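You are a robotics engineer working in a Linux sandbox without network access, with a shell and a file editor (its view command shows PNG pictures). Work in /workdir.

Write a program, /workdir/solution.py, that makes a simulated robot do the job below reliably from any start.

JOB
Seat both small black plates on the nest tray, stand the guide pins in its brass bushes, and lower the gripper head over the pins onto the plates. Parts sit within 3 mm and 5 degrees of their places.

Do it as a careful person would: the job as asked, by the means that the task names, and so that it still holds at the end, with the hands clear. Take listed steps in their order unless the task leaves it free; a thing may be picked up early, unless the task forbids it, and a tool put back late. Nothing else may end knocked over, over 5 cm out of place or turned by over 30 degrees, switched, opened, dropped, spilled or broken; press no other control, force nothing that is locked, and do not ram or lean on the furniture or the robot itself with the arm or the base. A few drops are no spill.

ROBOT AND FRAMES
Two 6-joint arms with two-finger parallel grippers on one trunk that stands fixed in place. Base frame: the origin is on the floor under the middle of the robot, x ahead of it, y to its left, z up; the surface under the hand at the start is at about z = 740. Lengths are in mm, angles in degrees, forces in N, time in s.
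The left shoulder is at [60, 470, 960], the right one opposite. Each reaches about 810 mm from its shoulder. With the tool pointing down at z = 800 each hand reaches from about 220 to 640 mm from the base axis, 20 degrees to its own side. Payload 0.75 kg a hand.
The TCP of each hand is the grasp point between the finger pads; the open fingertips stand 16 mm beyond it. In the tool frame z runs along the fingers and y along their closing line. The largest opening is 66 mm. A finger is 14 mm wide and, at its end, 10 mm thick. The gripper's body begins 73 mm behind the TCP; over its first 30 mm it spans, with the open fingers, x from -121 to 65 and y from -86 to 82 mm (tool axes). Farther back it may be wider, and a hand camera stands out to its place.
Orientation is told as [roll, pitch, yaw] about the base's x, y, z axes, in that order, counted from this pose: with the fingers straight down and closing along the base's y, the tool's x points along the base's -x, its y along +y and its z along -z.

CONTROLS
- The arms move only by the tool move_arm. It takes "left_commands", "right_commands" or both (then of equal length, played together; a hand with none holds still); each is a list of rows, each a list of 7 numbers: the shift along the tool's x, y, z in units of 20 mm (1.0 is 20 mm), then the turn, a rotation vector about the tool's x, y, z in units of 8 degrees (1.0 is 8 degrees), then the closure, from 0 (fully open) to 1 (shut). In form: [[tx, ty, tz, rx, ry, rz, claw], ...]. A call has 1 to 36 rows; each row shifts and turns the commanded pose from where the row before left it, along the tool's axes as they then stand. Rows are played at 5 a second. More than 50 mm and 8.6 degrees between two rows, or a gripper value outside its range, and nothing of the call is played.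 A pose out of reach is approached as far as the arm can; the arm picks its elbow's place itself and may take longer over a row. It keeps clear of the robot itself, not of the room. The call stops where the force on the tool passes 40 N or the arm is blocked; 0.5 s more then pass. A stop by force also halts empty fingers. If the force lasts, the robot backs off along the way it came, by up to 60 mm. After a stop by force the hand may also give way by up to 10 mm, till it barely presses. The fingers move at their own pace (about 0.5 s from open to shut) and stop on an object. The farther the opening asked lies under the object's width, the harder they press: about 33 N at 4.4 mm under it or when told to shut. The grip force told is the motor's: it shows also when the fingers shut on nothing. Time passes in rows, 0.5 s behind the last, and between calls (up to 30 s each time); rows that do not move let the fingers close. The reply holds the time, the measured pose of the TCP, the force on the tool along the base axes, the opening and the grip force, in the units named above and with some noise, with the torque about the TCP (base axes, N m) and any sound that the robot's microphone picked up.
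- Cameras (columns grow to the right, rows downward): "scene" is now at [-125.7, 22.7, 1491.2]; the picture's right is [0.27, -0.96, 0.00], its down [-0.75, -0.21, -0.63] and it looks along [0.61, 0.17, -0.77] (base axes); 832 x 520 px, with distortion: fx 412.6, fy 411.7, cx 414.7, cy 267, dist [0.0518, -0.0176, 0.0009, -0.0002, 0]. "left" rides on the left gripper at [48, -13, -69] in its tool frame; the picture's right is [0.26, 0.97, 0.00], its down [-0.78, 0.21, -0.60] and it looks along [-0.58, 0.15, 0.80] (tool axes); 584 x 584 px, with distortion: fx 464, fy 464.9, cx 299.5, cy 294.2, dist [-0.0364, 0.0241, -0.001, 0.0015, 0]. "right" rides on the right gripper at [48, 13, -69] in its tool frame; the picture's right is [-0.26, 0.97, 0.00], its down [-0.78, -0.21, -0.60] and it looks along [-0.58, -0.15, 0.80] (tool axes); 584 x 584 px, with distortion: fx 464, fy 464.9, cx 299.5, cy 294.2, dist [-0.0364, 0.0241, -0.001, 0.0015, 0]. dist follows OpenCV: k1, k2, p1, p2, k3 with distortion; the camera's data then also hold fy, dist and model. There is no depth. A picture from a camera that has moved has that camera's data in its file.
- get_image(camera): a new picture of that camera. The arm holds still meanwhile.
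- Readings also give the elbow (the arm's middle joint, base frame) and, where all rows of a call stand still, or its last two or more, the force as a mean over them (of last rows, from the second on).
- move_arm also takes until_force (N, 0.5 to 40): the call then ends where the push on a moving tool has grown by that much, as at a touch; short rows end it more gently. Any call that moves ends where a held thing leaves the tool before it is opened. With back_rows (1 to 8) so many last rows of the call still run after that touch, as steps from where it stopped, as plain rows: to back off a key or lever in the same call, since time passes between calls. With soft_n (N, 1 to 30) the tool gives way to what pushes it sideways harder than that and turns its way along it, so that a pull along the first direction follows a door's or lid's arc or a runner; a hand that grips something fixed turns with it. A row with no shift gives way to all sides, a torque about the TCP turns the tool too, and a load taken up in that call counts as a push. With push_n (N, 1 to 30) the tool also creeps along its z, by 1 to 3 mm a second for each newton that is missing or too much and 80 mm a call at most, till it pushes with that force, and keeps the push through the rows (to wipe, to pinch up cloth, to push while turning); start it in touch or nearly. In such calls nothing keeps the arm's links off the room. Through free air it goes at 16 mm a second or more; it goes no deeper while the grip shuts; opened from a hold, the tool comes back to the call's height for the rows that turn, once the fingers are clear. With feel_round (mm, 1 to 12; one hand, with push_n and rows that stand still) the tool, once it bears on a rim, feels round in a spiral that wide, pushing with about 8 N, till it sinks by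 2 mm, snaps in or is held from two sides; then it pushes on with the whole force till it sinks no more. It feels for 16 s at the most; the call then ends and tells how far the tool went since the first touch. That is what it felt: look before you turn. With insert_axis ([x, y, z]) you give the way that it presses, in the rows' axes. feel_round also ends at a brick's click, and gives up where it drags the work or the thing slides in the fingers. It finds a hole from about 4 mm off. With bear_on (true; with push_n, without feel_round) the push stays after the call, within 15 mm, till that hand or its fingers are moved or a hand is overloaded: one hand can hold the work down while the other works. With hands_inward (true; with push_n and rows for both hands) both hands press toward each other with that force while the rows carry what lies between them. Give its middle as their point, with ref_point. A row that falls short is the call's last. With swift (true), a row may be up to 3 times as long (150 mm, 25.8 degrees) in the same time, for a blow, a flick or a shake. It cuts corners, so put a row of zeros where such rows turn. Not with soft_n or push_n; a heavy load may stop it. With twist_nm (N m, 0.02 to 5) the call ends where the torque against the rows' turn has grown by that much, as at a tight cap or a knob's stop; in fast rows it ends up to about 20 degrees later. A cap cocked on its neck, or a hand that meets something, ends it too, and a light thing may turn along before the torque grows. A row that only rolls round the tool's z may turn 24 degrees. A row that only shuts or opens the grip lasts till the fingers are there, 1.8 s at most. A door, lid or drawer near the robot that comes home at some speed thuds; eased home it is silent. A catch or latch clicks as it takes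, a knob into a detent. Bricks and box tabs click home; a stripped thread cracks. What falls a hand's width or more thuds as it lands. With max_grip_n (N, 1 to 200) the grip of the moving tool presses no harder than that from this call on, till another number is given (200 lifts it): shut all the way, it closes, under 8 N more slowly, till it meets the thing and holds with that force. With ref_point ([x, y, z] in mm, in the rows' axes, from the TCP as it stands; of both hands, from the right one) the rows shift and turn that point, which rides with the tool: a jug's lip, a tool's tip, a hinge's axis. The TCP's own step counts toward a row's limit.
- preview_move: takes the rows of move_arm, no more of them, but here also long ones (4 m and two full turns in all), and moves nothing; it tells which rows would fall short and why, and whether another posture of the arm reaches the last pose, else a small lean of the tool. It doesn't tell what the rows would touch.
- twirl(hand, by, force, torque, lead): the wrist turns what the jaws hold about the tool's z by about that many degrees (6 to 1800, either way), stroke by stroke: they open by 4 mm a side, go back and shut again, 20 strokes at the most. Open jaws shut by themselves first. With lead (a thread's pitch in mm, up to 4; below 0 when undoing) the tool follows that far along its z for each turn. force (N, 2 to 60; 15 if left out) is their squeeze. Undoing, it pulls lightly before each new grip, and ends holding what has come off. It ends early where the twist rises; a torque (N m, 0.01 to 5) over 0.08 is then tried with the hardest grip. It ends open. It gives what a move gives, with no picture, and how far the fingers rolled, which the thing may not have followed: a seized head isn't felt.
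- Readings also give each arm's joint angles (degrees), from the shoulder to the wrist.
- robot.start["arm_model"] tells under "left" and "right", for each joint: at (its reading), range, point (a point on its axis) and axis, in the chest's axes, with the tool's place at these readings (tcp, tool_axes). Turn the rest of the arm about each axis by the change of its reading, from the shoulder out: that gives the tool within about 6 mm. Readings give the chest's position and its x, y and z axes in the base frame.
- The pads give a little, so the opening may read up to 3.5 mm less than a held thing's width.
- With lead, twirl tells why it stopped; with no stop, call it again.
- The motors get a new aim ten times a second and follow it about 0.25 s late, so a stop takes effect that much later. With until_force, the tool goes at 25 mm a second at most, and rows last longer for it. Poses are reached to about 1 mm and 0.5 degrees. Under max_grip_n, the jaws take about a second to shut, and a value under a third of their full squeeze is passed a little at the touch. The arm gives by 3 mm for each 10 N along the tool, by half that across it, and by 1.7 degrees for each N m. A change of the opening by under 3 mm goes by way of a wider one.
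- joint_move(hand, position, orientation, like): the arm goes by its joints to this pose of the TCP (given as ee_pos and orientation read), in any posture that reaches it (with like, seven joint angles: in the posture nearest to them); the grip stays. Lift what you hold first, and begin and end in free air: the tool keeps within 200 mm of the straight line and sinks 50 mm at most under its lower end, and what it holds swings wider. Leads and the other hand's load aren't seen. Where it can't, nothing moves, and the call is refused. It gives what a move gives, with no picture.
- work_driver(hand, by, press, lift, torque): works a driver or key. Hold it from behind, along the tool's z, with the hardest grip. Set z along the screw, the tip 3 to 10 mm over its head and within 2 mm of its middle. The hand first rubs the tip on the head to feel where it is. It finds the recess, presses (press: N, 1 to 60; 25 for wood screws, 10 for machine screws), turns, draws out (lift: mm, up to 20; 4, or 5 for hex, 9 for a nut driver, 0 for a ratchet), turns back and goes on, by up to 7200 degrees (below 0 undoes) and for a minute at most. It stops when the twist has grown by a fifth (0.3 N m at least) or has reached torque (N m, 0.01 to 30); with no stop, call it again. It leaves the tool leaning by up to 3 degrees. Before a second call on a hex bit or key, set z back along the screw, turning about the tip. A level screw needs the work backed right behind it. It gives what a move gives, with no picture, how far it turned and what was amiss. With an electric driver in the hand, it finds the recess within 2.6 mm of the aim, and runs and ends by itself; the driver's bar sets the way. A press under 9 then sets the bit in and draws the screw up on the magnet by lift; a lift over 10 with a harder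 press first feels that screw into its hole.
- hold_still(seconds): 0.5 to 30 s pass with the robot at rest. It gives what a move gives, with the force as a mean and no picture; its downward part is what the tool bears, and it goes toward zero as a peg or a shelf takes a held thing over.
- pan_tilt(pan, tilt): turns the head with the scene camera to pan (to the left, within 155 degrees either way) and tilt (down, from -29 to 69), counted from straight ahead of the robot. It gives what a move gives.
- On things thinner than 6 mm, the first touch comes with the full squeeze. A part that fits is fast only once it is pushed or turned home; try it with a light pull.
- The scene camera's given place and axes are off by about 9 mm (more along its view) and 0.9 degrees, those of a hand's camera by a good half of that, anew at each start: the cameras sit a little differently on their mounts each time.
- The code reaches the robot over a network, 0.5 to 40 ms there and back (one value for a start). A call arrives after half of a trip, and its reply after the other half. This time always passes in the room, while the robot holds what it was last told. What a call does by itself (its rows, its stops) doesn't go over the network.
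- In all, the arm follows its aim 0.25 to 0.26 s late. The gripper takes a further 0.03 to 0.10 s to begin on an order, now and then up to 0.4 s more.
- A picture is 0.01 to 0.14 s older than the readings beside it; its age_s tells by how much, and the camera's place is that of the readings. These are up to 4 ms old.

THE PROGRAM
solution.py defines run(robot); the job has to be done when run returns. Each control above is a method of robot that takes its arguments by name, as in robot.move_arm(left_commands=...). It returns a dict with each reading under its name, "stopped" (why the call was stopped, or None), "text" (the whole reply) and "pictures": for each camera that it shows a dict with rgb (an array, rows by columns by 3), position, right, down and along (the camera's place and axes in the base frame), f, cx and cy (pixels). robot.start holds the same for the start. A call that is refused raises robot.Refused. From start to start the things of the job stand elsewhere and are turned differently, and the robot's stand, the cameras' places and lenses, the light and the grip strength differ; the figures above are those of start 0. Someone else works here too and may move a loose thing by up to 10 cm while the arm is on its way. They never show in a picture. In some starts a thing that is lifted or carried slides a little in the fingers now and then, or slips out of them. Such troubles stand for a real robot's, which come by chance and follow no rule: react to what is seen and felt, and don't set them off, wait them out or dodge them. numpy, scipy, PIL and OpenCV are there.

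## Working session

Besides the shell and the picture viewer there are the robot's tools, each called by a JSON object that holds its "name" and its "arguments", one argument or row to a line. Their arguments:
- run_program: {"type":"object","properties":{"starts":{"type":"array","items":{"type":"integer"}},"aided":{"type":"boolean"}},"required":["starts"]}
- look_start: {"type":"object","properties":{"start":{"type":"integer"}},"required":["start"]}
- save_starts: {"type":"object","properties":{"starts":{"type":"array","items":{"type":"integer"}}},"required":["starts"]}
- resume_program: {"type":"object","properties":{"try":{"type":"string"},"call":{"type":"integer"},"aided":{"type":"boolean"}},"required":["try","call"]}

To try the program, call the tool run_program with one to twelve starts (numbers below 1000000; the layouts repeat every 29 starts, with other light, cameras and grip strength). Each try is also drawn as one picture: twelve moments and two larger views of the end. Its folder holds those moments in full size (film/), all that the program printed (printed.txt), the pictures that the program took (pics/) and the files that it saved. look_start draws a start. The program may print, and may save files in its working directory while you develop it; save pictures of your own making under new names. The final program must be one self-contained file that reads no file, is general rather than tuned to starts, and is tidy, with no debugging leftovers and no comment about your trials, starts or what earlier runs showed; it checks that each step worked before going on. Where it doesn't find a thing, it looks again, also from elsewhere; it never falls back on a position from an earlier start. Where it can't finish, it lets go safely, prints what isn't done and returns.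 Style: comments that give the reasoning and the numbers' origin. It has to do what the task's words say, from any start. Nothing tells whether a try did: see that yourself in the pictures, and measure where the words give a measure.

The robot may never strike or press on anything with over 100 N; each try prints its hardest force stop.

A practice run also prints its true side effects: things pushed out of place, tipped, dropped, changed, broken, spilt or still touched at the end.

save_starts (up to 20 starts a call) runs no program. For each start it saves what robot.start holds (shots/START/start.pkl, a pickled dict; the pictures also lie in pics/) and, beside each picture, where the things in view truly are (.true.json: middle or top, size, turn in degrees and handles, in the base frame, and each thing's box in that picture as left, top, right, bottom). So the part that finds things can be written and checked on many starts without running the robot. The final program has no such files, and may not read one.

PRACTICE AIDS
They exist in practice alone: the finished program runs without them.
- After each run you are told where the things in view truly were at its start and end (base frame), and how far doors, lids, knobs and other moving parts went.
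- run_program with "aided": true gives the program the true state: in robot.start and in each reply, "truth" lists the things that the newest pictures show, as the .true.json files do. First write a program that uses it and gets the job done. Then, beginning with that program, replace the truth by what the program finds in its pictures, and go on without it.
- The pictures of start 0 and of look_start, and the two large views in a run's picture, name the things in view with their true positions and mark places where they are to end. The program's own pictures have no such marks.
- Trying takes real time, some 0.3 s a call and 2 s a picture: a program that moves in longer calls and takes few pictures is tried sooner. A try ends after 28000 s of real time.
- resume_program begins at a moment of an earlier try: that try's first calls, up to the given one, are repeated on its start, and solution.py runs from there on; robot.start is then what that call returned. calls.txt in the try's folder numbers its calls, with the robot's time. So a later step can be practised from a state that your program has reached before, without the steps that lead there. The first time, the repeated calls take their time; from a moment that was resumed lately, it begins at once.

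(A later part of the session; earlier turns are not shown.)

```bash
cd /workdir; cat src/35_plan.py src/40_cell.py
```

```text
# ---------------------------------------------------------------- choosing a grip, a hand and a way

APPROACH = 50.0  # how far the open hand comes in along its fingers
LIFT = 45.0  # how far a thing goes straight up: out of its hole, and over its neighbours


class Grip:
    """A way to hold a shape: the tool's pose in its frame, the width between the pads, and a cost.

    The middle of the fingertips goes to point, and by depth further along the fingers.
    """

    def __init__(self, axes, point, depth, width, cost):
        self.pose = shift(point) @ axes @ shift(-PAD_X, 0, depth - FINGERTIP)
        self.width, self.cost = width, cost


def plate_grips():
    """Across the plate, with the fingertips' lower corner near its underside."""
    for lean, along, height in itertools.product((0, 12, 24, 34, 43, -12, -24, -33, -40), range(-30, 31, 10), (0.3, 2.5)):
        tip = (along + 4 * np.tan(np.radians(lean)), 0, height + 4.9 * np.sin(np.radians(abs(lean))))
        yield Grip(tool_axes(0, lean), tip, 0, 46, (lean / 25) ** 2 + (along / 18) ** 2 + height / 2)


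def pin_grips():
    """From above, deep enough to hold it in line. Only a pin that lies is taken at a slant by the very tips."""
    for lean in (0, 12, 24, 36, -12, -24, -36):
        yield Grip(tool_axes(0, lean), (0, 0, 76), 14, 12, (lean / 25) ** 2)
    for lean in (50, 60, 70, -50, -60, -70):
        yield Grip(tool_axes(0, lean), (0, 0, 64), 2.5, 12, 2 + (lean / 40) ** 2)


def head_grips():
    """By its block: across the beam, or, as is needed when it lies on its side, along the beam."""
    for lean in (0, 12, 24, 34, 44, -12, -24, -34, -44):
        yield Grip(tool_axes(0, lean), (0, 0, GRIP_Z), 13, 40, (lean / 25) ** 2)
    for lean in (0, 15, 30, 45, 52, 60, 75, 90, -15, -30, -45, -52, -60, -75, -90):
        yield Grip(tool_axes(90, lean), (0, 0, GRIP_Z + 7), 10, 44, 1 + (lean / 40) ** 2)


def clear_of(shape, grip):
    hand = np.vstack([HAND_POINTS, finger_points(grip.width + 8)])
    return all(shape.distance(carry(grip.pose @ shift(0, 0, -back), hand)) > 1.5 for back in (0, 10, 20, 30))


GRIPS = {shape: [grip for grip in grips if clear_of(shape, grip)]
         for shape, grips in ((PLATE, plate_grips()), (PIN, pin_grips()), (HEAD, head_grips()))}
# The turns that leave a shape as it is.
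SYMMETRIES = {PLATE: [turn(0, 0, 0), turn(0, 0, 180)], HEAD: [turn(0, 0, 0), turn(0, 0, 180)],
              PIN: [end @ turn(0, 0, spin) for end in (np.eye(4), shift(0, 0, PIN_LENGTH) @ turn(180, 0, 0))
                    for spin in range(0, 360, 15)]}
# Room beside each finger, and beside that to the next thing, with what each pair costs.
FINGER_ROOM = [(8, 6, 0.0), (6, 4, 0.5), (4.5, 2, 1.5), (3.5, 0, 4.0)]


class Stance:
    """An arm that holds a thing at one pose in one grip, as it is picked up or put down."""

    def __init__(self, arm, grip, T, opening, cost):
        self.arm, self.grip, self.pose, self.opening, self.cost = arm, grip, T, opening, cost


def stance(arm, grip, T, relief):
    """The stance, if the hand can come in along its fingers and go straight up from there; else None."""
    tool = T @ grip.pose
    if tool[2, 2] > -0.3:
        return None
    path = []
    for at in (tool, tool @ shift(0, 0, -APPROACH), shift(LIFT * UP) @ tool, shift(2 * LIFT * UP) @ tool):
        path.append(arm.solve(at))
        if path[-1] is None or np.abs(path[-1] - path[0]).max() > 50:
            return None
    body = min(relief.clearance(arm_points(arm, q, HAND_POINTS), 8) for q in path[:2])
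    if body < 5:
        return None
    # A stretched arm is less exact, a straight wrist has to swing round, and the last joint needs some turn left.
    q = np.array(path)
    strain = [(45 - q[:, 2].min()) / 10, (35 - q[:, 4].min()) / 10, (np.abs(q[:, 5]).max() - 145) / 15,
              (np.abs(q[:, 3]).max() - 50) / 30, (20 - body) / 12]
    for beside, margin, cost in FINGER_ROOM:
        opening = min(grip.width + 2 * beside, OPENING)
        if relief.clearance(carry(tool, finger_points(opening)), margin) > -1:  # the tips may brush what it lies on
            return Stance(arm, grip, T, opening, cost + np.sum(np.maximum(strain, 0) ** 2))
    return None


def stances(shape, T, relief, holds):
    """For each hold (an arm and a grip) that works on a thing at T, its best stance."""
    best = {}
    for arm, grip in holds:
        options = [stance(arm, grip, T @ same, relief) for same in SYMMETRIES[shape]]
        if any(options):
            best[arm, grip] = min(filter(None, options), key=lambda option: option.cost)
    return best


def cheapest(picks, puts):
    """The cost, and the stances to pick up and to put down in, of the best hold that both have."""
    moves = [(hold[1].cost + picks[hold].cost + puts[hold].cost, picks[hold], puts[hold]) for hold in picks if hold in puts]
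    return min(moves, key=lambda move: move[0], default=(np.inf, None, None))


def free_spots(shape, relief, tray_place):
    """Poses on the bare bench where a thing can be left for a new grip."""
    rests = [shift(0, 0, TABLE)] + ([resting(HEAD, 20, 90)] if shape is HEAD else [])
    for x, y, yaw, rest in itertools.product(range(-60, 300, 30), range(-120, 400, 30), range(0, 360, 30), rests):
        T = shift(tray_place[0] + x, y, 0) @ turn(0, 0, yaw) @ rest
        points = carry(T, shape.cloud)
        if (yaw < 180 or T[2, 2] < 0.5) and points[:, 0].min() > tray_place[0] - 85 and relief.under(points, 12).max() <= TABLE:
            yield T


def plan(thing, goal, arms, relief, tray_place):
    """The stances for the next move of a thing toward its goal, and whether that move gets it there.

    Where no one grip serves well both ends, the thing is first put down somewhere that suits two.
    """
    holds = list(itertools.product(arms, GRIPS[thing.shape]))
    picks, puts = stances(thing.shape, thing.pose, relief, holds), stances(thing.shape, goal, relief, holds)
    if not picks or not puts:
        raise GiveUp("no hand can hold the %s %s" % (thing.shape.name, "in its place" if picks else "where it lies"))
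    cost, pick, put = cheapest(picks, puts)
    best, extra = (cost, pick, put, True), 6.0  # what a further move counts
    first, second = (dict(sorted(ends.items(), key=lambda item: item[0][1].cost + item[1].cost)[:10]) for ends in (picks, puts))
    least = extra + sum(min(hold[1].cost + end.cost for hold, end in ends.items()) for ends in (first, second))
    for spot in free_spots(thing.shape, relief, tray_place) if cost > least and thing.shape is not PIN else ():
        cost, pick, put = cheapest(first, stances(thing.shape, spot, relief, first))
        cost += extra + np.linalg.norm(spot[:3, 3] - (thing.middle + goal[:3, 3]) / 2) / 300
        if cost < best[0]:
            cost += cheapest(stances(thing.shape, spot, relief, second), second)[0]
            best = min(best, (cost, pick, put, False), key=lambda move: move[0])
    if not np.isfinite(best[0]):
        raise GiveUp("no way was found to bring the %s to its place" % thing.shape.name)
    return best


# ---------------------------------------------------------------- looking, and calibrating on the tray

# Out to the sides, where an idle arm is out of the other's way and of the scene camera's.
PARKED = {"left": shift(330, 520, 1020) @ tool_axes(10), "right": shift(330, -520, 1020) @ tool_axes(-10)}
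# Until the bench is surveyed, anything may stand on it as high as a pin, and the arms may be 4 cm off.
UNSURVEYED = 125.0
# The tray is seen from these sides: azimuth from the arm's own, lean, distance.
TRAY_VIEWS = [(-140, -30, 300), (-35, -5, 210), (0, 20, 250), (35, 10, 420), (70, -20, 330), (140, -35, 360)]
# From the tray's middle: spots whose views overlap on the mat behind and to the right of it.
SURVEY_SPOTS = {"left": [(130, 50), (300, 40), (280, -60), (150, -140), (30, -200)],
                "right": [(230, -140), (230, -260), (110, -300), (0, -280)]}


class Cell:
    """The robot, and what it knows of the bench."""

    def __init__(self, robot):
        self.robot = robot
        self.arms = {side: Arm(robot, side) for side in SHOULDER}
        self.tray, self.things, self.blanket = None, [], UNSURVEYED

    def relief(self, without=()):
        things = [thing for thing in self.things + [self.tray] if thing not in without]
        return Relief(self.tray.pose[:3, 3], things, self.blanket)

    def picture(self, arm):
        arm.rest()
        view = View(self.robot.get_image(camera=arm.side)["pictures"][arm.side], np.eye(4))
        view.arm, view.reading, view.width = arm, arm.reading, arm.width
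        return self.aim(view)

    @staticmethod
    def aim(view):
        """Give a hand's view its camera pose and finger mask from the arm's present calibration."""
        view.camera = view.arm.eye(view.reading)
        view.uncover()
        for finger in fingers(view.width)[0]:
            view.cover(carry(inverse(view.arm.mount), finger.corners))
        return view

    def travel(self, arm, goal, load=None):
        """Move a hand, with the thing that it holds, to a pose by a free way."""
        for other in self.arms.values():
            if other is not arm and gap(other.tool, PARKED[other.side])[0] > 80 and goal is not PARKED[arm.side]:
                self.travel(other, PARKED[other.side])
        cloud = np.vstack([HAND_POINTS, finger_points(arm.width)] + ([load.cloud] if load else []))
        end = arm.solve(goal, slack=8)
        way = None if end is None else route(arm, arm.q, end, self.relief(), cloud)
        if way is None:
            raise GiveUp("the %s arm finds no free way" % arm.side)
        for q in way:
            if not arm.swing(q):
                raise GiveUp("the %s arm was stopped on its way: %s" % (arm.side, arm.reply["stopped"]))

    def viewpoint(self, arm, target, distance, azimuth, lean):
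        """The free tool pose nearest to these wishes that shows target clear of the fingers."""
        relief, cloud = self.relief(), np.vstack([HAND_POINTS, finger_points(OPENING)])
        sight = carry(pose(arm.mount[:3, :3]), unit(np.array([0, -0.22, 1])))
        azimuth += heading(target - SHOULDER[arm.side])
        wishes = itertools.product(range(-180, 180, 10), range(-45, 46, 5), (1, 1.2, 1.5, 1.9))
        for spin, tilt, far in sorted(wishes, key=lambda w: 0.3 * abs(w[0]) + abs(w[1] - lean) + 100 * w[2]):
            axes = tool_axes(azimuth + spin, tilt)
            T = shift(target - carry(axes, arm.mount[:3, 3] + sight * distance * far)) @ axes
            q = arm.solve(T)
            if q is not None and abs(q[3]) < 60 and q[2] > 32 and relief.clearance(arm_points(arm, q, cloud), 24) > 20:
                return T
        return None

    def look(self, arm, target, distance, azimuth=0.0, lean=-10.0):
        """A list with the hand's view of target; empty if it can't be seen from anywhere."""
        T = self.viewpoint(arm, np.array(target, float), distance, azimuth, lean)
        if T is None:
            return []
        self.travel(arm, T)
        return [self.picture(arm)]

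    def find_tray(self):
        """Find the tray roughly with the scene camera, which is up to 3 cm off on the bench."""
        for pan, tilt in ((3, 50), (20, 55), (-15, 55), (10, 42)):
            self.robot.pan_tilt(pan=pan, tilt=tilt)
            shot = self.robot.get_image(camera="scene")["pictures"]["scene"]
            axes = Rotation.from_matrix(np.array([shot["right"], shot["down"], shot["along"]]).T).as_matrix()
            view = View(shot, pose(axes, shot["position"]))
            edges = EdgeMap([view], (220, -300, TABLE - 12), (620, 400, TABLE + 52))
            guesses = edges.search(TRAY, [shift(0, 0, TABLE + dz) for dz in (-16, 0, 16)], 5, yaws=(-90, 90))
            best = max((refine(guess, [view], (4, 2.5), (15, 15, 15, 2, 2, 5)) for guess in guesses),
                       key=lambda thing: thing.score)
            if best.score > 0.55:
                eye, middle = view.camera[:3, 3], best.middle
                place = eye + (middle - eye) * (TABLE + TRAY.middle[2] - eye[2]) / (middle[2] - eye[2])
                self.tray = Thing(TRAY, shift(*place[:2], TABLE) @ turn(0, 0, heading(best.pose[:3, 0])))
                return
        raise GiveUp("the nest tray was not found")

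    def sight_tray(self, view):
        """The camera's pose in the tray's frame, and its covariance; None if the tray doesn't show well."""
        middle, yaw = self.tray.middle, heading(self.tray.pose[:3, 0])
        edges = EdgeMap([view], middle - (70, 70, 45), middle + (70, 70, 65))
        guesses = edges.search(TRAY, [shift(0, 0, TABLE + dz) for dz in range(-40, 41, 8)], 3, (yaw - 10, yaw + 12))
        fits = [refine(guess, [view], (12, 6, 3, 2), (20, 20, 20, 5, 5, 5)) for guess in guesses]
        best = max(fits, key=lambda thing: thing.score, default=None)
        if best is None or best.score < 0.7 or best.support < 150:
            return None
        _, covariance = fit(TRAY, [view], lambda x: [inverse(view.camera @ nudge(x)) @ best.pose],
                            (20, 20, 20, 5, 5, 5), (2,))
        return inverse(best.pose) @ view.camera, covariance

    def sight_fingers(self, arm, views):
        """The camera's mount as the open fingers show it, and its covariance."""
        bare = [copy.copy(view) for view in views]
        for view in bare:
            view.uncover()
        shape = fingers(np.mean([view.width for view in views]))[1]
        x, covariance = fit(shape, bare, lambda x: [inverse(arm.mount @ nudge(x))] * len(bare),
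                            (4, 4, 4, 0.5, 0.5, 0.5), (20, 10, 5, 2.5))
        return arm.mount @ nudge(x), covariance

    def adjust(self, sightings, mounts):
        """Solve for the arms' errors and the tray's pose, which lies flat on the bench."""
        spread = np.r_[20, 20, 0.3, 0.02, 0.02, 2, Linkage.ERRORS, Linkage.ERRORS]
        noise = np.diag([0.4, 0.4, 0.4, 0.08, 0.08, 0.08]) ** 2  # readings come in tenths of a degree
        level = shift(*self.tray.pose[:2, 3], TABLE) @ turn(0, 0, heading(self.tray.pose[:3, 0]))

        def weighed(seen, covariance, expected):
            miss = np.linalg.solve(np.linalg.cholesky(covariance + noise), numbers(inverse(seen) @ expected))
            return miss / (1 + miss @ miss / 25) ** 0.35  # a sighting that is far out counts little

        def misses(x):
            self.tray = Thing(TRAY, level @ nudge(x[:6]))
            for arm, errors in zip(self.arms.values(), x[6:].reshape(2, -1)):
                arm.tune(errors)
            return np.concatenate(
                [weighed(self.tray.pose @ camera, covariance, arm.eye(reading))
                 for arm, reading, camera, covariance in sightings]
                + [weighed(*mounts[arm], arm.mount) for arm in mounts] + [x / spread])

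        guess = np.concatenate([np.zeros(6)] + [arm.errors for arm in self.arms.values()])
        misses(least_squares(misses, guess, x_scale=spread, ftol=1e-4).x)

    def calibrate(self):
        """See the tray from several sides with each hand. Returns the views."""
        views, sightings, mounts = [], [], {}
        for arm in self.arms.values():
            own, seen = [], 0
            for attempt, (azimuth, lean, distance) in enumerate(TRAY_VIEWS * 2):
                if attempt >= len(TRAY_VIEWS) and seen >= 5:
                    break
                for view in self.look(arm, self.tray.middle, distance, azimuth + 20 * (attempt // 6), lean):
                    own.append(view)
                    sighting = self.sight_tray(view)
                    if sighting:
                        seen += 1
                        sightings.append((arm, view.reading, *sighting))
                        self.adjust(sightings, mounts)
            if seen < 3:
                raise GiveUp("the %s hand's camera doesn't see the tray well enough" % arm.side)
            mounts[arm] = self.sight_fingers(arm, own)
            self.adjust(sightings, mounts)
            views += own + self.overlook(arm)
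        return [self.aim(view) for view in views]

    def overlook(self, arm, azimuth=0.0):
        """Views of the work area on the arm's side.

        The camera looks ahead of the fingers, so far spots are seen steeply only with the hand turned round.
        """
        views = []
        for i, spot in enumerate(SURVEY_SPOTS[arm.side]):
            target = self.tray.pose[:3, 3] + (*spot, 0)
            far = np.linalg.norm((target - SHOULDER[arm.side])[:2]) > 560
            views += self.look(arm, target, 370, azimuth + (-1) ** i * (150 if far else 25), -35 if far else -15)
        return views
```

```bash
cd /workdir; cat lib.py t29.py t32.py t26.py exp_survey.py pv.py; ls runs shots | head -80
```

```text
import glob,pickle,sys
for _f in sorted(glob.glob('/workdir/src/[0-9]*.py')): exec(compile(open(_f).read(),_f,'exec'))
np.set_printoptions(suppress=True,precision=2,linewidth=190)
def load(n): return pickle.load(open(glob.glob(f'/workdir/runs/{int(n):03d}_*/rec.pkl')[0],'rb'))
def rq(r,h): return np.delete(np.array(r[h+'_joint angles'],float),2)
def grid(T,cols,out='/workdir/v/a.png'):
    H=max(t.shape[0] for t in T);W=max(t.shape[1] for t in T)
    T=[np.pad(t,((0,H-t.shape[0]),(0,W-t.shape[1]),(0,0))) for t in T]
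    while len(T)%cols: T.append(T[0]*0)
    cv2.imwrite(out,np.vstack([np.hstack(T[i:i+cols]) for i in range(0,len(T),cols)]))
def pics(n):
    "list of (camera, shot, last reply, truth)"
    out=[];L=load(n);last=L[0][2]
    for name,k,r in L[1:]:
        if name=='get_image': out.append((k['camera'],r['pictures'][k['camera']],last,r.get('truth')))
        elif 'left_ee_pos' in r: last=r
    return out
def given(shot): return pose(Rotation.from_matrix(np.array([shot['right'],shot['down'],shot['along']]).T).as_matrix(),shot['position'])
def draw(view,things,s=1.5,crop=None,mask=False,others=True):
    im=view.rgb[...,::-1].copy()
    if mask: im[view.clear==0,2]=120
    im=cv2.resize(im,None,fx=s,fy=s,interpolation=cv2.INTER_CUBIC); A=[]
    for t in things:
        P,uv,n,off,cl=view.match(t.shape,inverse(view.camera)@t.pose,2.0,[o for o in things if o is not t] if others else ()); A+=list(uv); off=np.where(cl>0,abs(off),9).min(1)
        for p,o in zip(uv,off): cv2.circle(im,tuple(np.round(((p+.5)*s-.5)*16).astype(int)),int(12+s*3),(0,0,255) if abs(o)<1 else (255,255,0),-1,cv2.LINE_AA,4)
    if crop and len(A):
        a=np.maximum(np.min(A,0)-crop,0)*s;b=(np.max(A,0)+crop)*s; im=im[int(a[1]):int(b[1]),int(a[0]):int(b[0])]
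    return im
import os
def rundir(n):
    n=str(n); return glob.glob('/workdir/runs/%03d_start%s'%(int(n.split('.')[0]),n.split('.')[1] if '.' in n else '*'))[0]
def load(n): return pickle.load(open(rundir(n)+'/rec.pkl','rb'))
class Fake:
    def __init__(s,start): s.start=start
def views_of(n,cell):
    V=[]; tr={}
    for t in load(n)[0][2].get('truth',[]): tr[(t['name'],tuple(t['centre']))]=t
    for cam,shot,r,truth in pics(n):
        for t in truth or []: tr[(t['name'],tuple(t['centre']))]=t
        if cam=='scene': cell.scene=View(shot,given(shot)); continue
        v=View(shot,np.eye(4)); v.arm=cell.arms[cam]; v.reading=rq(r,cam); v.width=r[cam+'_gripper_width']; V.append(cell.aim(v))
    return V,list(tr.values())
def survey(n):
    "cell with the run's calibration, its hand views, truth"
    L=load(n); cell=Cell(Fake(L[0][2])); tp,A=pickle.load(open(rundir(n)+'/cal.pkl','rb')); cell.tray=Thing(TRAY,tp)
    for s,a in cell.arms.items(): a.tune(A[s])
    return (cell,*views_of(n,cell))
def savecal(cell,f='cal.pkl'): pickle.dump((cell.tray.pose,{s:a.errors for s,a in cell.arms.items()}),open(f,'wb'))
SETS=['12.0']+['13.%d'%s for s in(1,9,10,12,13,20,23,24,26)]
from fitshape import *
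import time
NAME={HEAD:'gripper head',PLATE:'small black plate',BLOCK:'pin block',CASE:'case',REST:'ribbed rest',STAND:'parking stand'}
for n in sys.argv[1:] or SETS:
    cell,V,tr=survey(n); V=[v for v in V if v.reading[2]>22]; t0=time.time(); c=cell.tray.pose[:3,3]; tt=get(tr,'nest tray')[0]['centre']
    E=EdgeMap(V,c+(-90,-460,-4),c+(440,220,96)); acc=[cell.tray]; E.erase(cell.tray); out=n
    for S in (HEAD,PLATE,PLATE,CASE,CASE,BLOCK,REST,STAND):
        f=find(S,E,V,acc)
        if f is None: out+=' | no '+S.name; continue
        d=min([np.linalg.norm(carry(cell.tray.pose,np.array(t['centre'])-(tt[0],tt[1],740))-f.middle) for t in get(tr,NAME[S])]+[999])
        out+=' | %s %.2f %.1f'%(S.name[:4],f.score,d); acc.append(f); E.erase(f)
    print(out,round(time.time()-t0)); pickle.dump([(t.shape.name,t.pose) for t in acc],open(rundir(n)+'/found.pkl','wb'))
from t26 import *
import time
TR=pickle.load(open('truth.pkl','rb'))
print({s.name:len(g) for s,g in GRIPS.items()})
def world(s):
    tr=list(TR[s].values()); TH=true_things(tr); tray=[t for t in TH if t.shape is TRAY][0]; TH.remove(tray)
    for t in tr:
        if t['name'] in('small black plate','gripper head') and t['tilt'] not in(0,90) and not any(np.linalg.norm(o.middle-t['centre'])<5 for o in TH):
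            S,dy=SH[t['name']]; C=[]
            for ax in((1,0),(-1,0),(0,1),(0,-1)):
                T=shift(np.array(t['centre']))@turn(0,0,t['yaw']+dy)@turn(*(np.array(ax)*t['tilt']),0)@shift(-S.middle); o=Thing(S,T)
                R=Relief(tray.pose[:3,3],TH+[tray],0); C.append((abs(np.ptp(o.corners[:,2])-np.ptp(t['foot_top_z']))+abs(R.clearance(carry(T,S.cloud),0))+max(0,-R.clearance(carry(T,S.cloud),0)),o))
            TH.append(min(C,key=lambda c:c[0])[1])
    b=[t for t in TH if t.shape is BLOCK][0]; TH+=[Thing(PIN,b.pose@shift(x,0,5)) for x in(-25,25)]
    return tray,TH
def desc(st):
    T=st.pose@st.grip.pose; q=st.arm.solve(T); return '%s g%.1f lean%d c%.1f'%(st.arm.side[0],st.grip.cost,angle(T[:3,2],-UP),st.cost)
if __name__=='__main__':
  arms=[Linkage(s) for s in SHOULDER]
  for s in map(int,sys.argv[1:] or range(29)):
    tray,TH=world(s); out=str(s); t0=time.time()
    for S,goals in((PLATE,[shift(0,y,28) for y in(32,-32)]),(PIN,[shift(0,y,5) for y in(84,-84)]),(HEAD,[shift(0,0,36)@turn(0,0,90)])):
        for t,g in zip([t for t in TH if t.shape is S],goals):
            out+=' |'+S.name[:2]
            for k in range(3):
                try: c,pick,put,done=plan(t,tray.pose@g,arms,Relief(tray.pose[:3,3],[o for o in TH+[tray] if o is not t],0),tray.pose[:3,3])
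                except GiveUp as e: out+=' FAIL '+str(e)[-14:]; break
                out+=' %s%.0f'%(pick.arm.side[0],c)+('' if done else str(put.pose[:2,3].astype(int)))+('' if c<8 else '(%.0f+%.0f+%.0f)'%(pick.grip.cost,pick.cost,put.cost)); t.pose=put.pose
                if done: break
    print(out,round(time.time()-t0),flush=True)
from fitshape import *
SH={'small black plate':(PLATE,90),'pin block':(BLOCK,90),'parking stand':(STAND,0),'ribbed rest':(REST,0),'gripper head':(HEAD,0),'nest tray':(TRAY,90),'case':(CASE,0)}
def true_things(tr,cell=None):
    out=[]
    for t in tr:
        if t['name'] in SH and t['tilt'] in(0,90) and not any(np.linalg.norm(o.middle-t['centre'])<5 for o in out):
            S,dy=SH[t['name']]; T=shift(np.array(t['centre']))@turn(0,0,t['yaw']+dy)@turn(t['tilt'],0,0)@shift(-S.middle)
            if t['tilt']==0: T[2,3]=t['foot_top_z'][0]
            if cell: tt=get(tr,'nest tray')[0]['centre']; T=cell.tray.pose@shift(-tt[0],-tt[1],-740)@T
            out.append(Thing(S,T))
    return out
if __name__=='__main__':
  OUT={}
  for n in ['14.25','14.26']+SETS:
    cell,V,tr=survey(n); TH=true_things(tr,cell); S=[]
    for i,v in enumerate(V):
        for k,t in enumerate(TH):
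            if t.shape is CASE or v.shows(v.project(t.corners)).mean()<.6 or np.linalg.norm(v.camera[:3,3]-t.middle)>430: continue
            oth=[o for o in TH if o is not t]; f=refine(t,[v],(16,8,4,2),(5,5,5,1.5,1.5,1.5),oth)
            if f.score>.72 and f.support>70:
                _,C=fit(t.shape,[v],lambda x:[inverse(v.camera@nudge(x))@f.pose],(20,20,20,5,5,5),(2,),oth); S.append((i,v.arm.side,v.reading,k,inverse(f.pose)@v.camera,C))
    OUT[n]=([(t.shape.name,t.pose,t.shape.middle) for t in TH],S,{s:a.errors for s,a in cell.arms.items()}); print(n,len(S))
  pickle.dump(OUT,open('ba.pkl','wb'))

def run(robot):
    cell=Cell(robot)
    for s,a in cell.arms.items(): a.swing(a.solve(PARKED[s]))
    cell.find_tray(); print('scene tray',numbers(cell.tray.pose))
    cell.things=[Thing(UNSURVEYED,shift(0,0,TABLE))]
    views=cell.calibrate()
    print('tray',numbers(cell.tray.pose),len(views))
    for s,a in cell.arms.items(): print(s,a.offsets,numbers(inverse(camera_mount(s))@a.mount))
    import pickle; pickle.dump((cell.tray.pose,{s:(a.offsets,a.mount) for s,a in cell.arms.items()}),open('cal.pkl','wb'))
import sys,cv2,numpy as np,glob
# pv.py run cols scale idx...   (idx = n-th picture taken; may be i:x0:y0:x1:y1 ; a-b range)
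fs=sorted(f for f in glob.glob(f'runs/{sys.argv[1]}*/pics/*.png') if '/000_' not in f)
cols,s=int(sys.argv[2]),float(sys.argv[3]);T=[];A=[]
for a in sys.argv[4:]:
    if '-' in a[1:]: u,v=a.split('-'); A+=[str(i) for i in range(int(u),min(int(v)+1,len(fs)))]
    else: A.append(a)
for a in A:
    a=list(map(int,a.split(':'))); im=cv2.imread(fs[a[0]])
    if len(a)>1: im=im[a[2]:a[4],a[1]:a[3]]
    im=cv2.resize(im,None,fx=s,fy=s,interpolation=cv2.INTER_AREA if s<1 else cv2.INTER_CUBIC)
    cv2.putText(im,str(a[0]%len(fs))+fs[a[0]].split('_')[-1][0],(3,14),0,0.5,(0,255,255),1); T.append(im)
H=max(t.shape[0] for t in T);W=max(t.shape[1] for t in T)
T=[np.pad(t,((0,H-t.shape[0]),(0,W-t.shape[1]),(0,0))) for t in T]
while len(T)%cols: T.append(T[0]*0)
cv2.imwrite('v/a.png',np.vstack([np.hstack(T[i:i+cols]) for i in range(0,len(T),cols)]))
runs:
003_start11
004_start0
005_start0
006_start0
007_start9
008_start9
009_start0
010_start0
011_start0
012_start0
013_start1
013_start10
013_start12
013_start13
013_start20
013_start23
013_start24
013_start26
013_start9
014_start25
014_start26
015_start4

shots:
0
1
10
11
12
13
14
15
16
17
18
19
2
20
21
22
23
24
25
26
27
28
29
3
30
31
32
33
34
35
36
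37
38
39
4
5
6
7
8
9
```

View /workdir/start0/pics/000_scene.png

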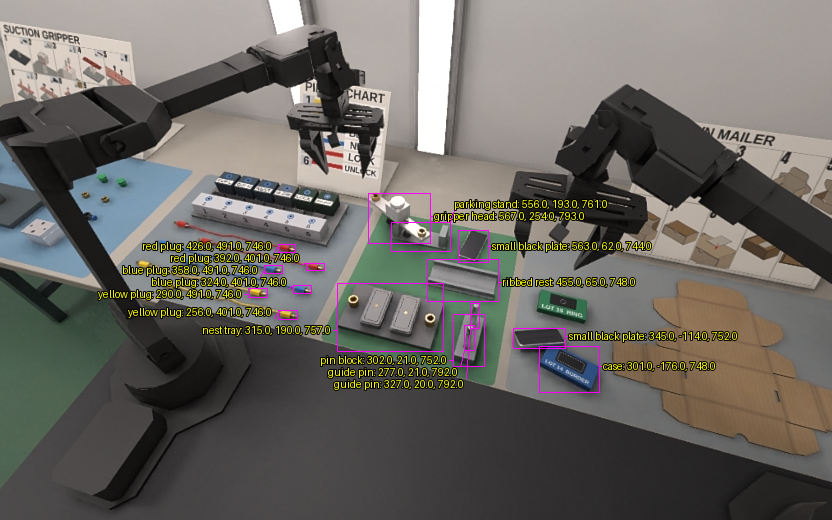

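```bash
cd /workdir; cat t15.py; python t15.py 2>&1 | head -80; cat fitshape.py | head -30; cat runs/015_start4/printed.txt | tail -30
```

```text
from lib import *
import json
TR={}
for s in range(40):
    D={}
    for f in glob.glob(f'shots/{s}/pics/*.true.json'):
        j=json.load(open(f)); j=j if isinstance(j,list) else j['things']
        for t in j:
            if 'size' in t: D[(t['name'],tuple(t['centre']))]=t
    TR.setdefault(s%29,{}).update(D)
pickle.dump(TR,open('truth.pkl','wb'))
for s,D in TR.items():
    c=[np.array(t['centre']) for t in D.values() if t['name']=='nest tray'][0]
    out=f'{s} tray {c[0]:.0f},{c[1]:.0f}'
    for n,a in(('small black plate','P'),('gripper head','H'),('pin block','B'),('ribbed rest','R'),('parking stand','S'),('case','C')):
        out+=' '+a+''.join('(%d,%d'%tuple((t['centre']-c)[:2])+(',%d y%d t%d'%(t['centre'][2]-740,t['yaw']%180,t['tilt']) if a in'PH' else ' y%d'%(t['yaw']%180) if a=='B' else '')+')' for t in D.values() if t['name']==n)
    print(out)
0 tray 315,190 P(248,-128,4 y81 t0)(30,-304,12 y21 t22) H(252,64,53 y59 t0) B(-13,-169 y89) R(140,-125) S(241,3) C(-14,-366)(125,-345)
1 tray 315,140 P(125,37,4 y159 t0)(184,-203,18 y18 t2)(185,-203,18 y18 t2) H(300,18,53 y90 t0)(300,19,53 y90 t0) B(-6,-162 y109) R(152,-176) S(274,-38) C(5,-345)
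2 tray 365,240 P(163,-79,20 y79 t0)(153,-258,4 y119 t0) H(227,47,49 y163 t4) B(16,-146 y94) R(156,-119) S(177,57) C(149,-361)(245,-290)
3 tray 365,190 P(145,-41,12 y1 t10)(139,-281,12 y67 t10) H(241,-92,53 y102 t0) B(-3,-158 y101) R(134,-136) S(233,-38) C(119,-387)
4 tray 315,140 P(138,54,4 y52 t0)(253,-133,4 y74 t0) H(313,20,45 y85 t0) B(23,-220 y100) R(140,-125) S(240,5) C(5,-345)(125,-345)
5 tray 315,240 P(152,-13,6 y69 t5)(115,-241,4 y96 t0) H(348,-37,49 y113 t6) B(-3,-179 y82) R(154,-123) S(276,-31) C(5,-345)(125,-345)
6 tray 365,90 P(-22,-299,13 y0 t11)(165,-250,4 y102 t0) H(170,97,45 y68 t0) B(-14,-171 y95) R(140,-125) S(240,5) C(-28,-379)(125,-345)
7 tray 315,40 P(221,-175,13 y70 t11)(64,-270,12 y14 t10)(221,-174,13 y70 t11)(64,-269,12 y14 t10) H(150,75,45 y99 t0) B(24,-160 y95) R(152,-130)(152,-129) S(240,5) C(72,-365)(-32,-306)(73,-365)
8 tray 365,190 P(135,-225,15 y153 t15)(134,24,4 y137 t0) H(321,18,45 y78 t0) B(-31,-165 y65) R(122,-148) S(240,5) C(5,-345)(125,-345)
9 tray 365,190 P(144,-1,20 y86 t0)(155,-110,15 y9 t19) H(345,-58,20 y23 t90) B(13,-206 y104) R(141,-40) S C(5,-345)(125,-345)
10 tray 365,90 P(107,-141,14 y4 t24)(225,-189,4 y105 t0) H(331,111,20 y154 t90) B(-26,-154 y73) R(145,-97) S(238,5) C(5,-345)(125,-345)
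11 tray 315,190 P(241,-149,4 y152 t0)(123,-222,12 y59 t20) H(163,131,20 y32 t90) B(-9,-206 y70) R(131,-121) S(240,5) C(5,-345)(125,-345)
12 tray 365,190 P(101,39,17 y175 t3)(-34,-276,13 y39 t11) H(317,35,48 y123 t5) B(-22,-170 y69) R(130,-19) S(257,51) C(-10,-351)
13 tray 315,140 P(129,-55,12 y83 t22)(210,-197,12 y156 t22) H(323,-5,49 y151 t5) B(-11,-177 y99) R(141,-151) S(249,-23) C(5,-345)(125,-345)
14 tray 315,240 P(143,-274,12 y147 t10)(156,55,4 y32 t0) H(350,-28,45 y107 t0) B(9,-165 y99) R(140,-125) S C(114,-364)(227,-324)
15 tray 365,190 P(144,-106,20 y90 t0)(199,-173,15 y100 t13) H(196,64,49 y168 t5) B(31,-195 y91) R(144,-146) S(241,38) C(5,-345)(125,-345)
16 tray 365,90 P(222,-198,4 y9 t0)(-31,-315,12 y29 t22) H(167,81,49 y149 t5) B(-23,-154 y76) R(140,-125) S(207,40) C(-58,-390)(125,-345)
17 tray 315,140 P(148,21,4 y146 t0)(119,-245,4 y54 t0) H(345,19,45 y57 t0) B(17,-153 y89) R(140,-125) S(240,5) C(5,-345)
18 tray 315,140 P(131,-152,19 y142 t4)(110,-260,4 y89 t0) H(349,-16,45 y86 t0) B(0,-171 y121) R(148,-116) S C(5,-345)(104,-342)
19 tray 365,90 P(137,3,4 y137 t0)(128,-300,12 y50 t22) H(255,-159,45 y69 t0) B(-17,-189 y97) R(140,-125) S(240,5) C(5,-345)(111,-378)
20 tray 315,140 P(193,-276,13 y146 t12)(129,9,12 y112 t22) H(309,-66,49 y26 t5) B(9,-219 y66) R(123,-95) S(254,-35) C(5,-345)(184,-361)
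21 tray 315,90 P(140,1,4 y62 t0)(97,-308,12 y7 t11) H(310,-171,45 y5 t0) B(15,-154 y91) R(140,-125) S(240,5) C(5,-345)(143,-389)
22 tray 415,140 P(129,-22,20 y102 t0)(58,-245,4 y81 t0) H(261,16,53 y63 t0) B(12,-164 y81) R(138,-14) S C(5,-345)(125,-345)
23 tray 315,240 P(269,-137,4 y21 t0)(-5,-275,12 y122 t22) H(205,-250,45 y5 t0) B(25,-172 y82) R(140,-125) S(240,5) C(2,-348)(125,-345)
24 tray 315,140 P(210,-135,20 y23 t0)(-13,-263,13 y11 t11) H(247,17,20 y58 t90) B(-1,-159 y66) R(184,-153) S(145,76) C(10,-341)(125,-345)
25 tray 315,140 P(137,-82,20 y91 t0)(230,-196,4 y16 t0) H(81,-250,45 y5 t0) B(27,-151 y92) R(137,-122) S(240,5) C(5,-345)(125,-345)
26 tray 315,40 P(269,-138,4 y81 t0)(108,-252,4 y108 t0) H(125,28,20 y126 t90) B(-2,-165 y88) R(140,-125) S(223,13) C(5,-345)(125,-345)
27 tray 315,90 P(127,29,4 y15 t0)(64,-262,4 y0 t0) H(317,53,45 y37 t0) B(11,-163 y95) R(140,-125) S(240,5) C(5,-345)(125,-345)
28 tray 365,90 P(120,-12,6 y161 t2)(175,-133,16 y157 t19) H(343,107,20 y147 t90) B(-25,-218 y127) R(132,-131) S(240,5) C(5,-345)
from lib import *
def fitshape(build,P,insts,reaches=(6,4,3,2,1.5,1.5),sd=3,fixed=()):
    "P dict; insts list of [views,pose,others]"
    keys=[k for k in P if k not in fixed]; p0=np.array([P[k] for k in keys],float); p=p0.copy(); n=len(keys)
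    mk=lambda p:build(**{**P,**dict(zip(keys,p))})
    for reach in reaches:
        S=mk(p); SP=[mk(p+1e-4*e) for e in np.eye(n)]; J=[];R=[]; nv=sum(len(i[0]) for i in insts); N=n+6*len(insts)+2*nv; iv=0
        for ii,(V,T,others) in enumerate(insts):
            for v in V:
                iv+=1; C=inverse(v.camera)@T; eye=inverse(C)[:3,3]; pts,uv,nr,off=v.match(S,C,reach,others); ok=np.isfinite(off)
                if not ok.any(): continue
                pts,uv,nr,off=pts[ok],uv[ok],nr[ok],off[ok]; j=np.zeros((len(pts),N))
                for k,s in enumerate(SP):
                    E=s.edges(eye)[0]; d=np.linalg.norm(pts[:,None]-E,axis=2); m=d.argmin(1); good=d.min(1)<1e-2
                    j[:,k]=((v.project(E[m],C)-uv)*nr).sum(1)/1e-4*good
                for k,e in enumerate(np.eye(6)): j[:,n+6*ii+k]=((v.project(pts,C@nudge(1e-3*e))-uv)*nr).sum(1)/1e-3
                j[:,n+6*len(insts)+2*iv-2:n+6*len(insts)+2*iv]=nr
                J.append(j);R.append(off)
        J=np.vstack(J);R=np.concatenate(R); pr=np.r_[np.full(n,sd),np.full(6*len(insts),10),np.full(2*nv,1.)]**-2.; x0=np.r_[p-p0,np.zeros(N-n)]; x=np.zeros(N)
        for w in reach*np.array([.6,.6,.35,.25,.25]):
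            W=1/(1+((J@x-R)/w)**2)**2; H=J.T@(J*W[:,None])+np.diag(pr); x=np.linalg.solve(H,J.T@(W*R)-pr*x0)
        p=p+x[:n]; iv=0
        for ii,I in enumerate(insts):
            I[1]=I[1]@nudge(x[n+6*ii:n+6*ii+6])
            for v in I[0]: v.centre=v.centre+x[n+6*len(insts)+2*iv:][:2]*.7; iv+=1
    s=np.sqrt(np.diag(np.linalg.inv(H)))
    print(' '.join('%s=%.1f(%.1f)'%(k,a,b) for k,a,b in zip(keys,p,s))); return mk(p)
def get(tr,name): return [t for t in tr if t['name']==name]
def show(S,insts,cols,s=1.0,size=(460,400),pick=slice(None)):
    T=[]
[ 62.2  17.4  52.8   0.  109.8 -17.8]
[ 62.2  17.4  52.8  -0.  109.8  72.2]
[ 55.   -9.4  96.1  18.8  57.5 -30.1]
[ 49.   25.4  53.5  33.4 116.6 -19.8]
[ 26.4   0.6 100.6  45.   63.5 -79. ]
[  21.7    5.1  115.7   71.7   58.  -109.6]
calls 22 pics 6 cpu 2
```

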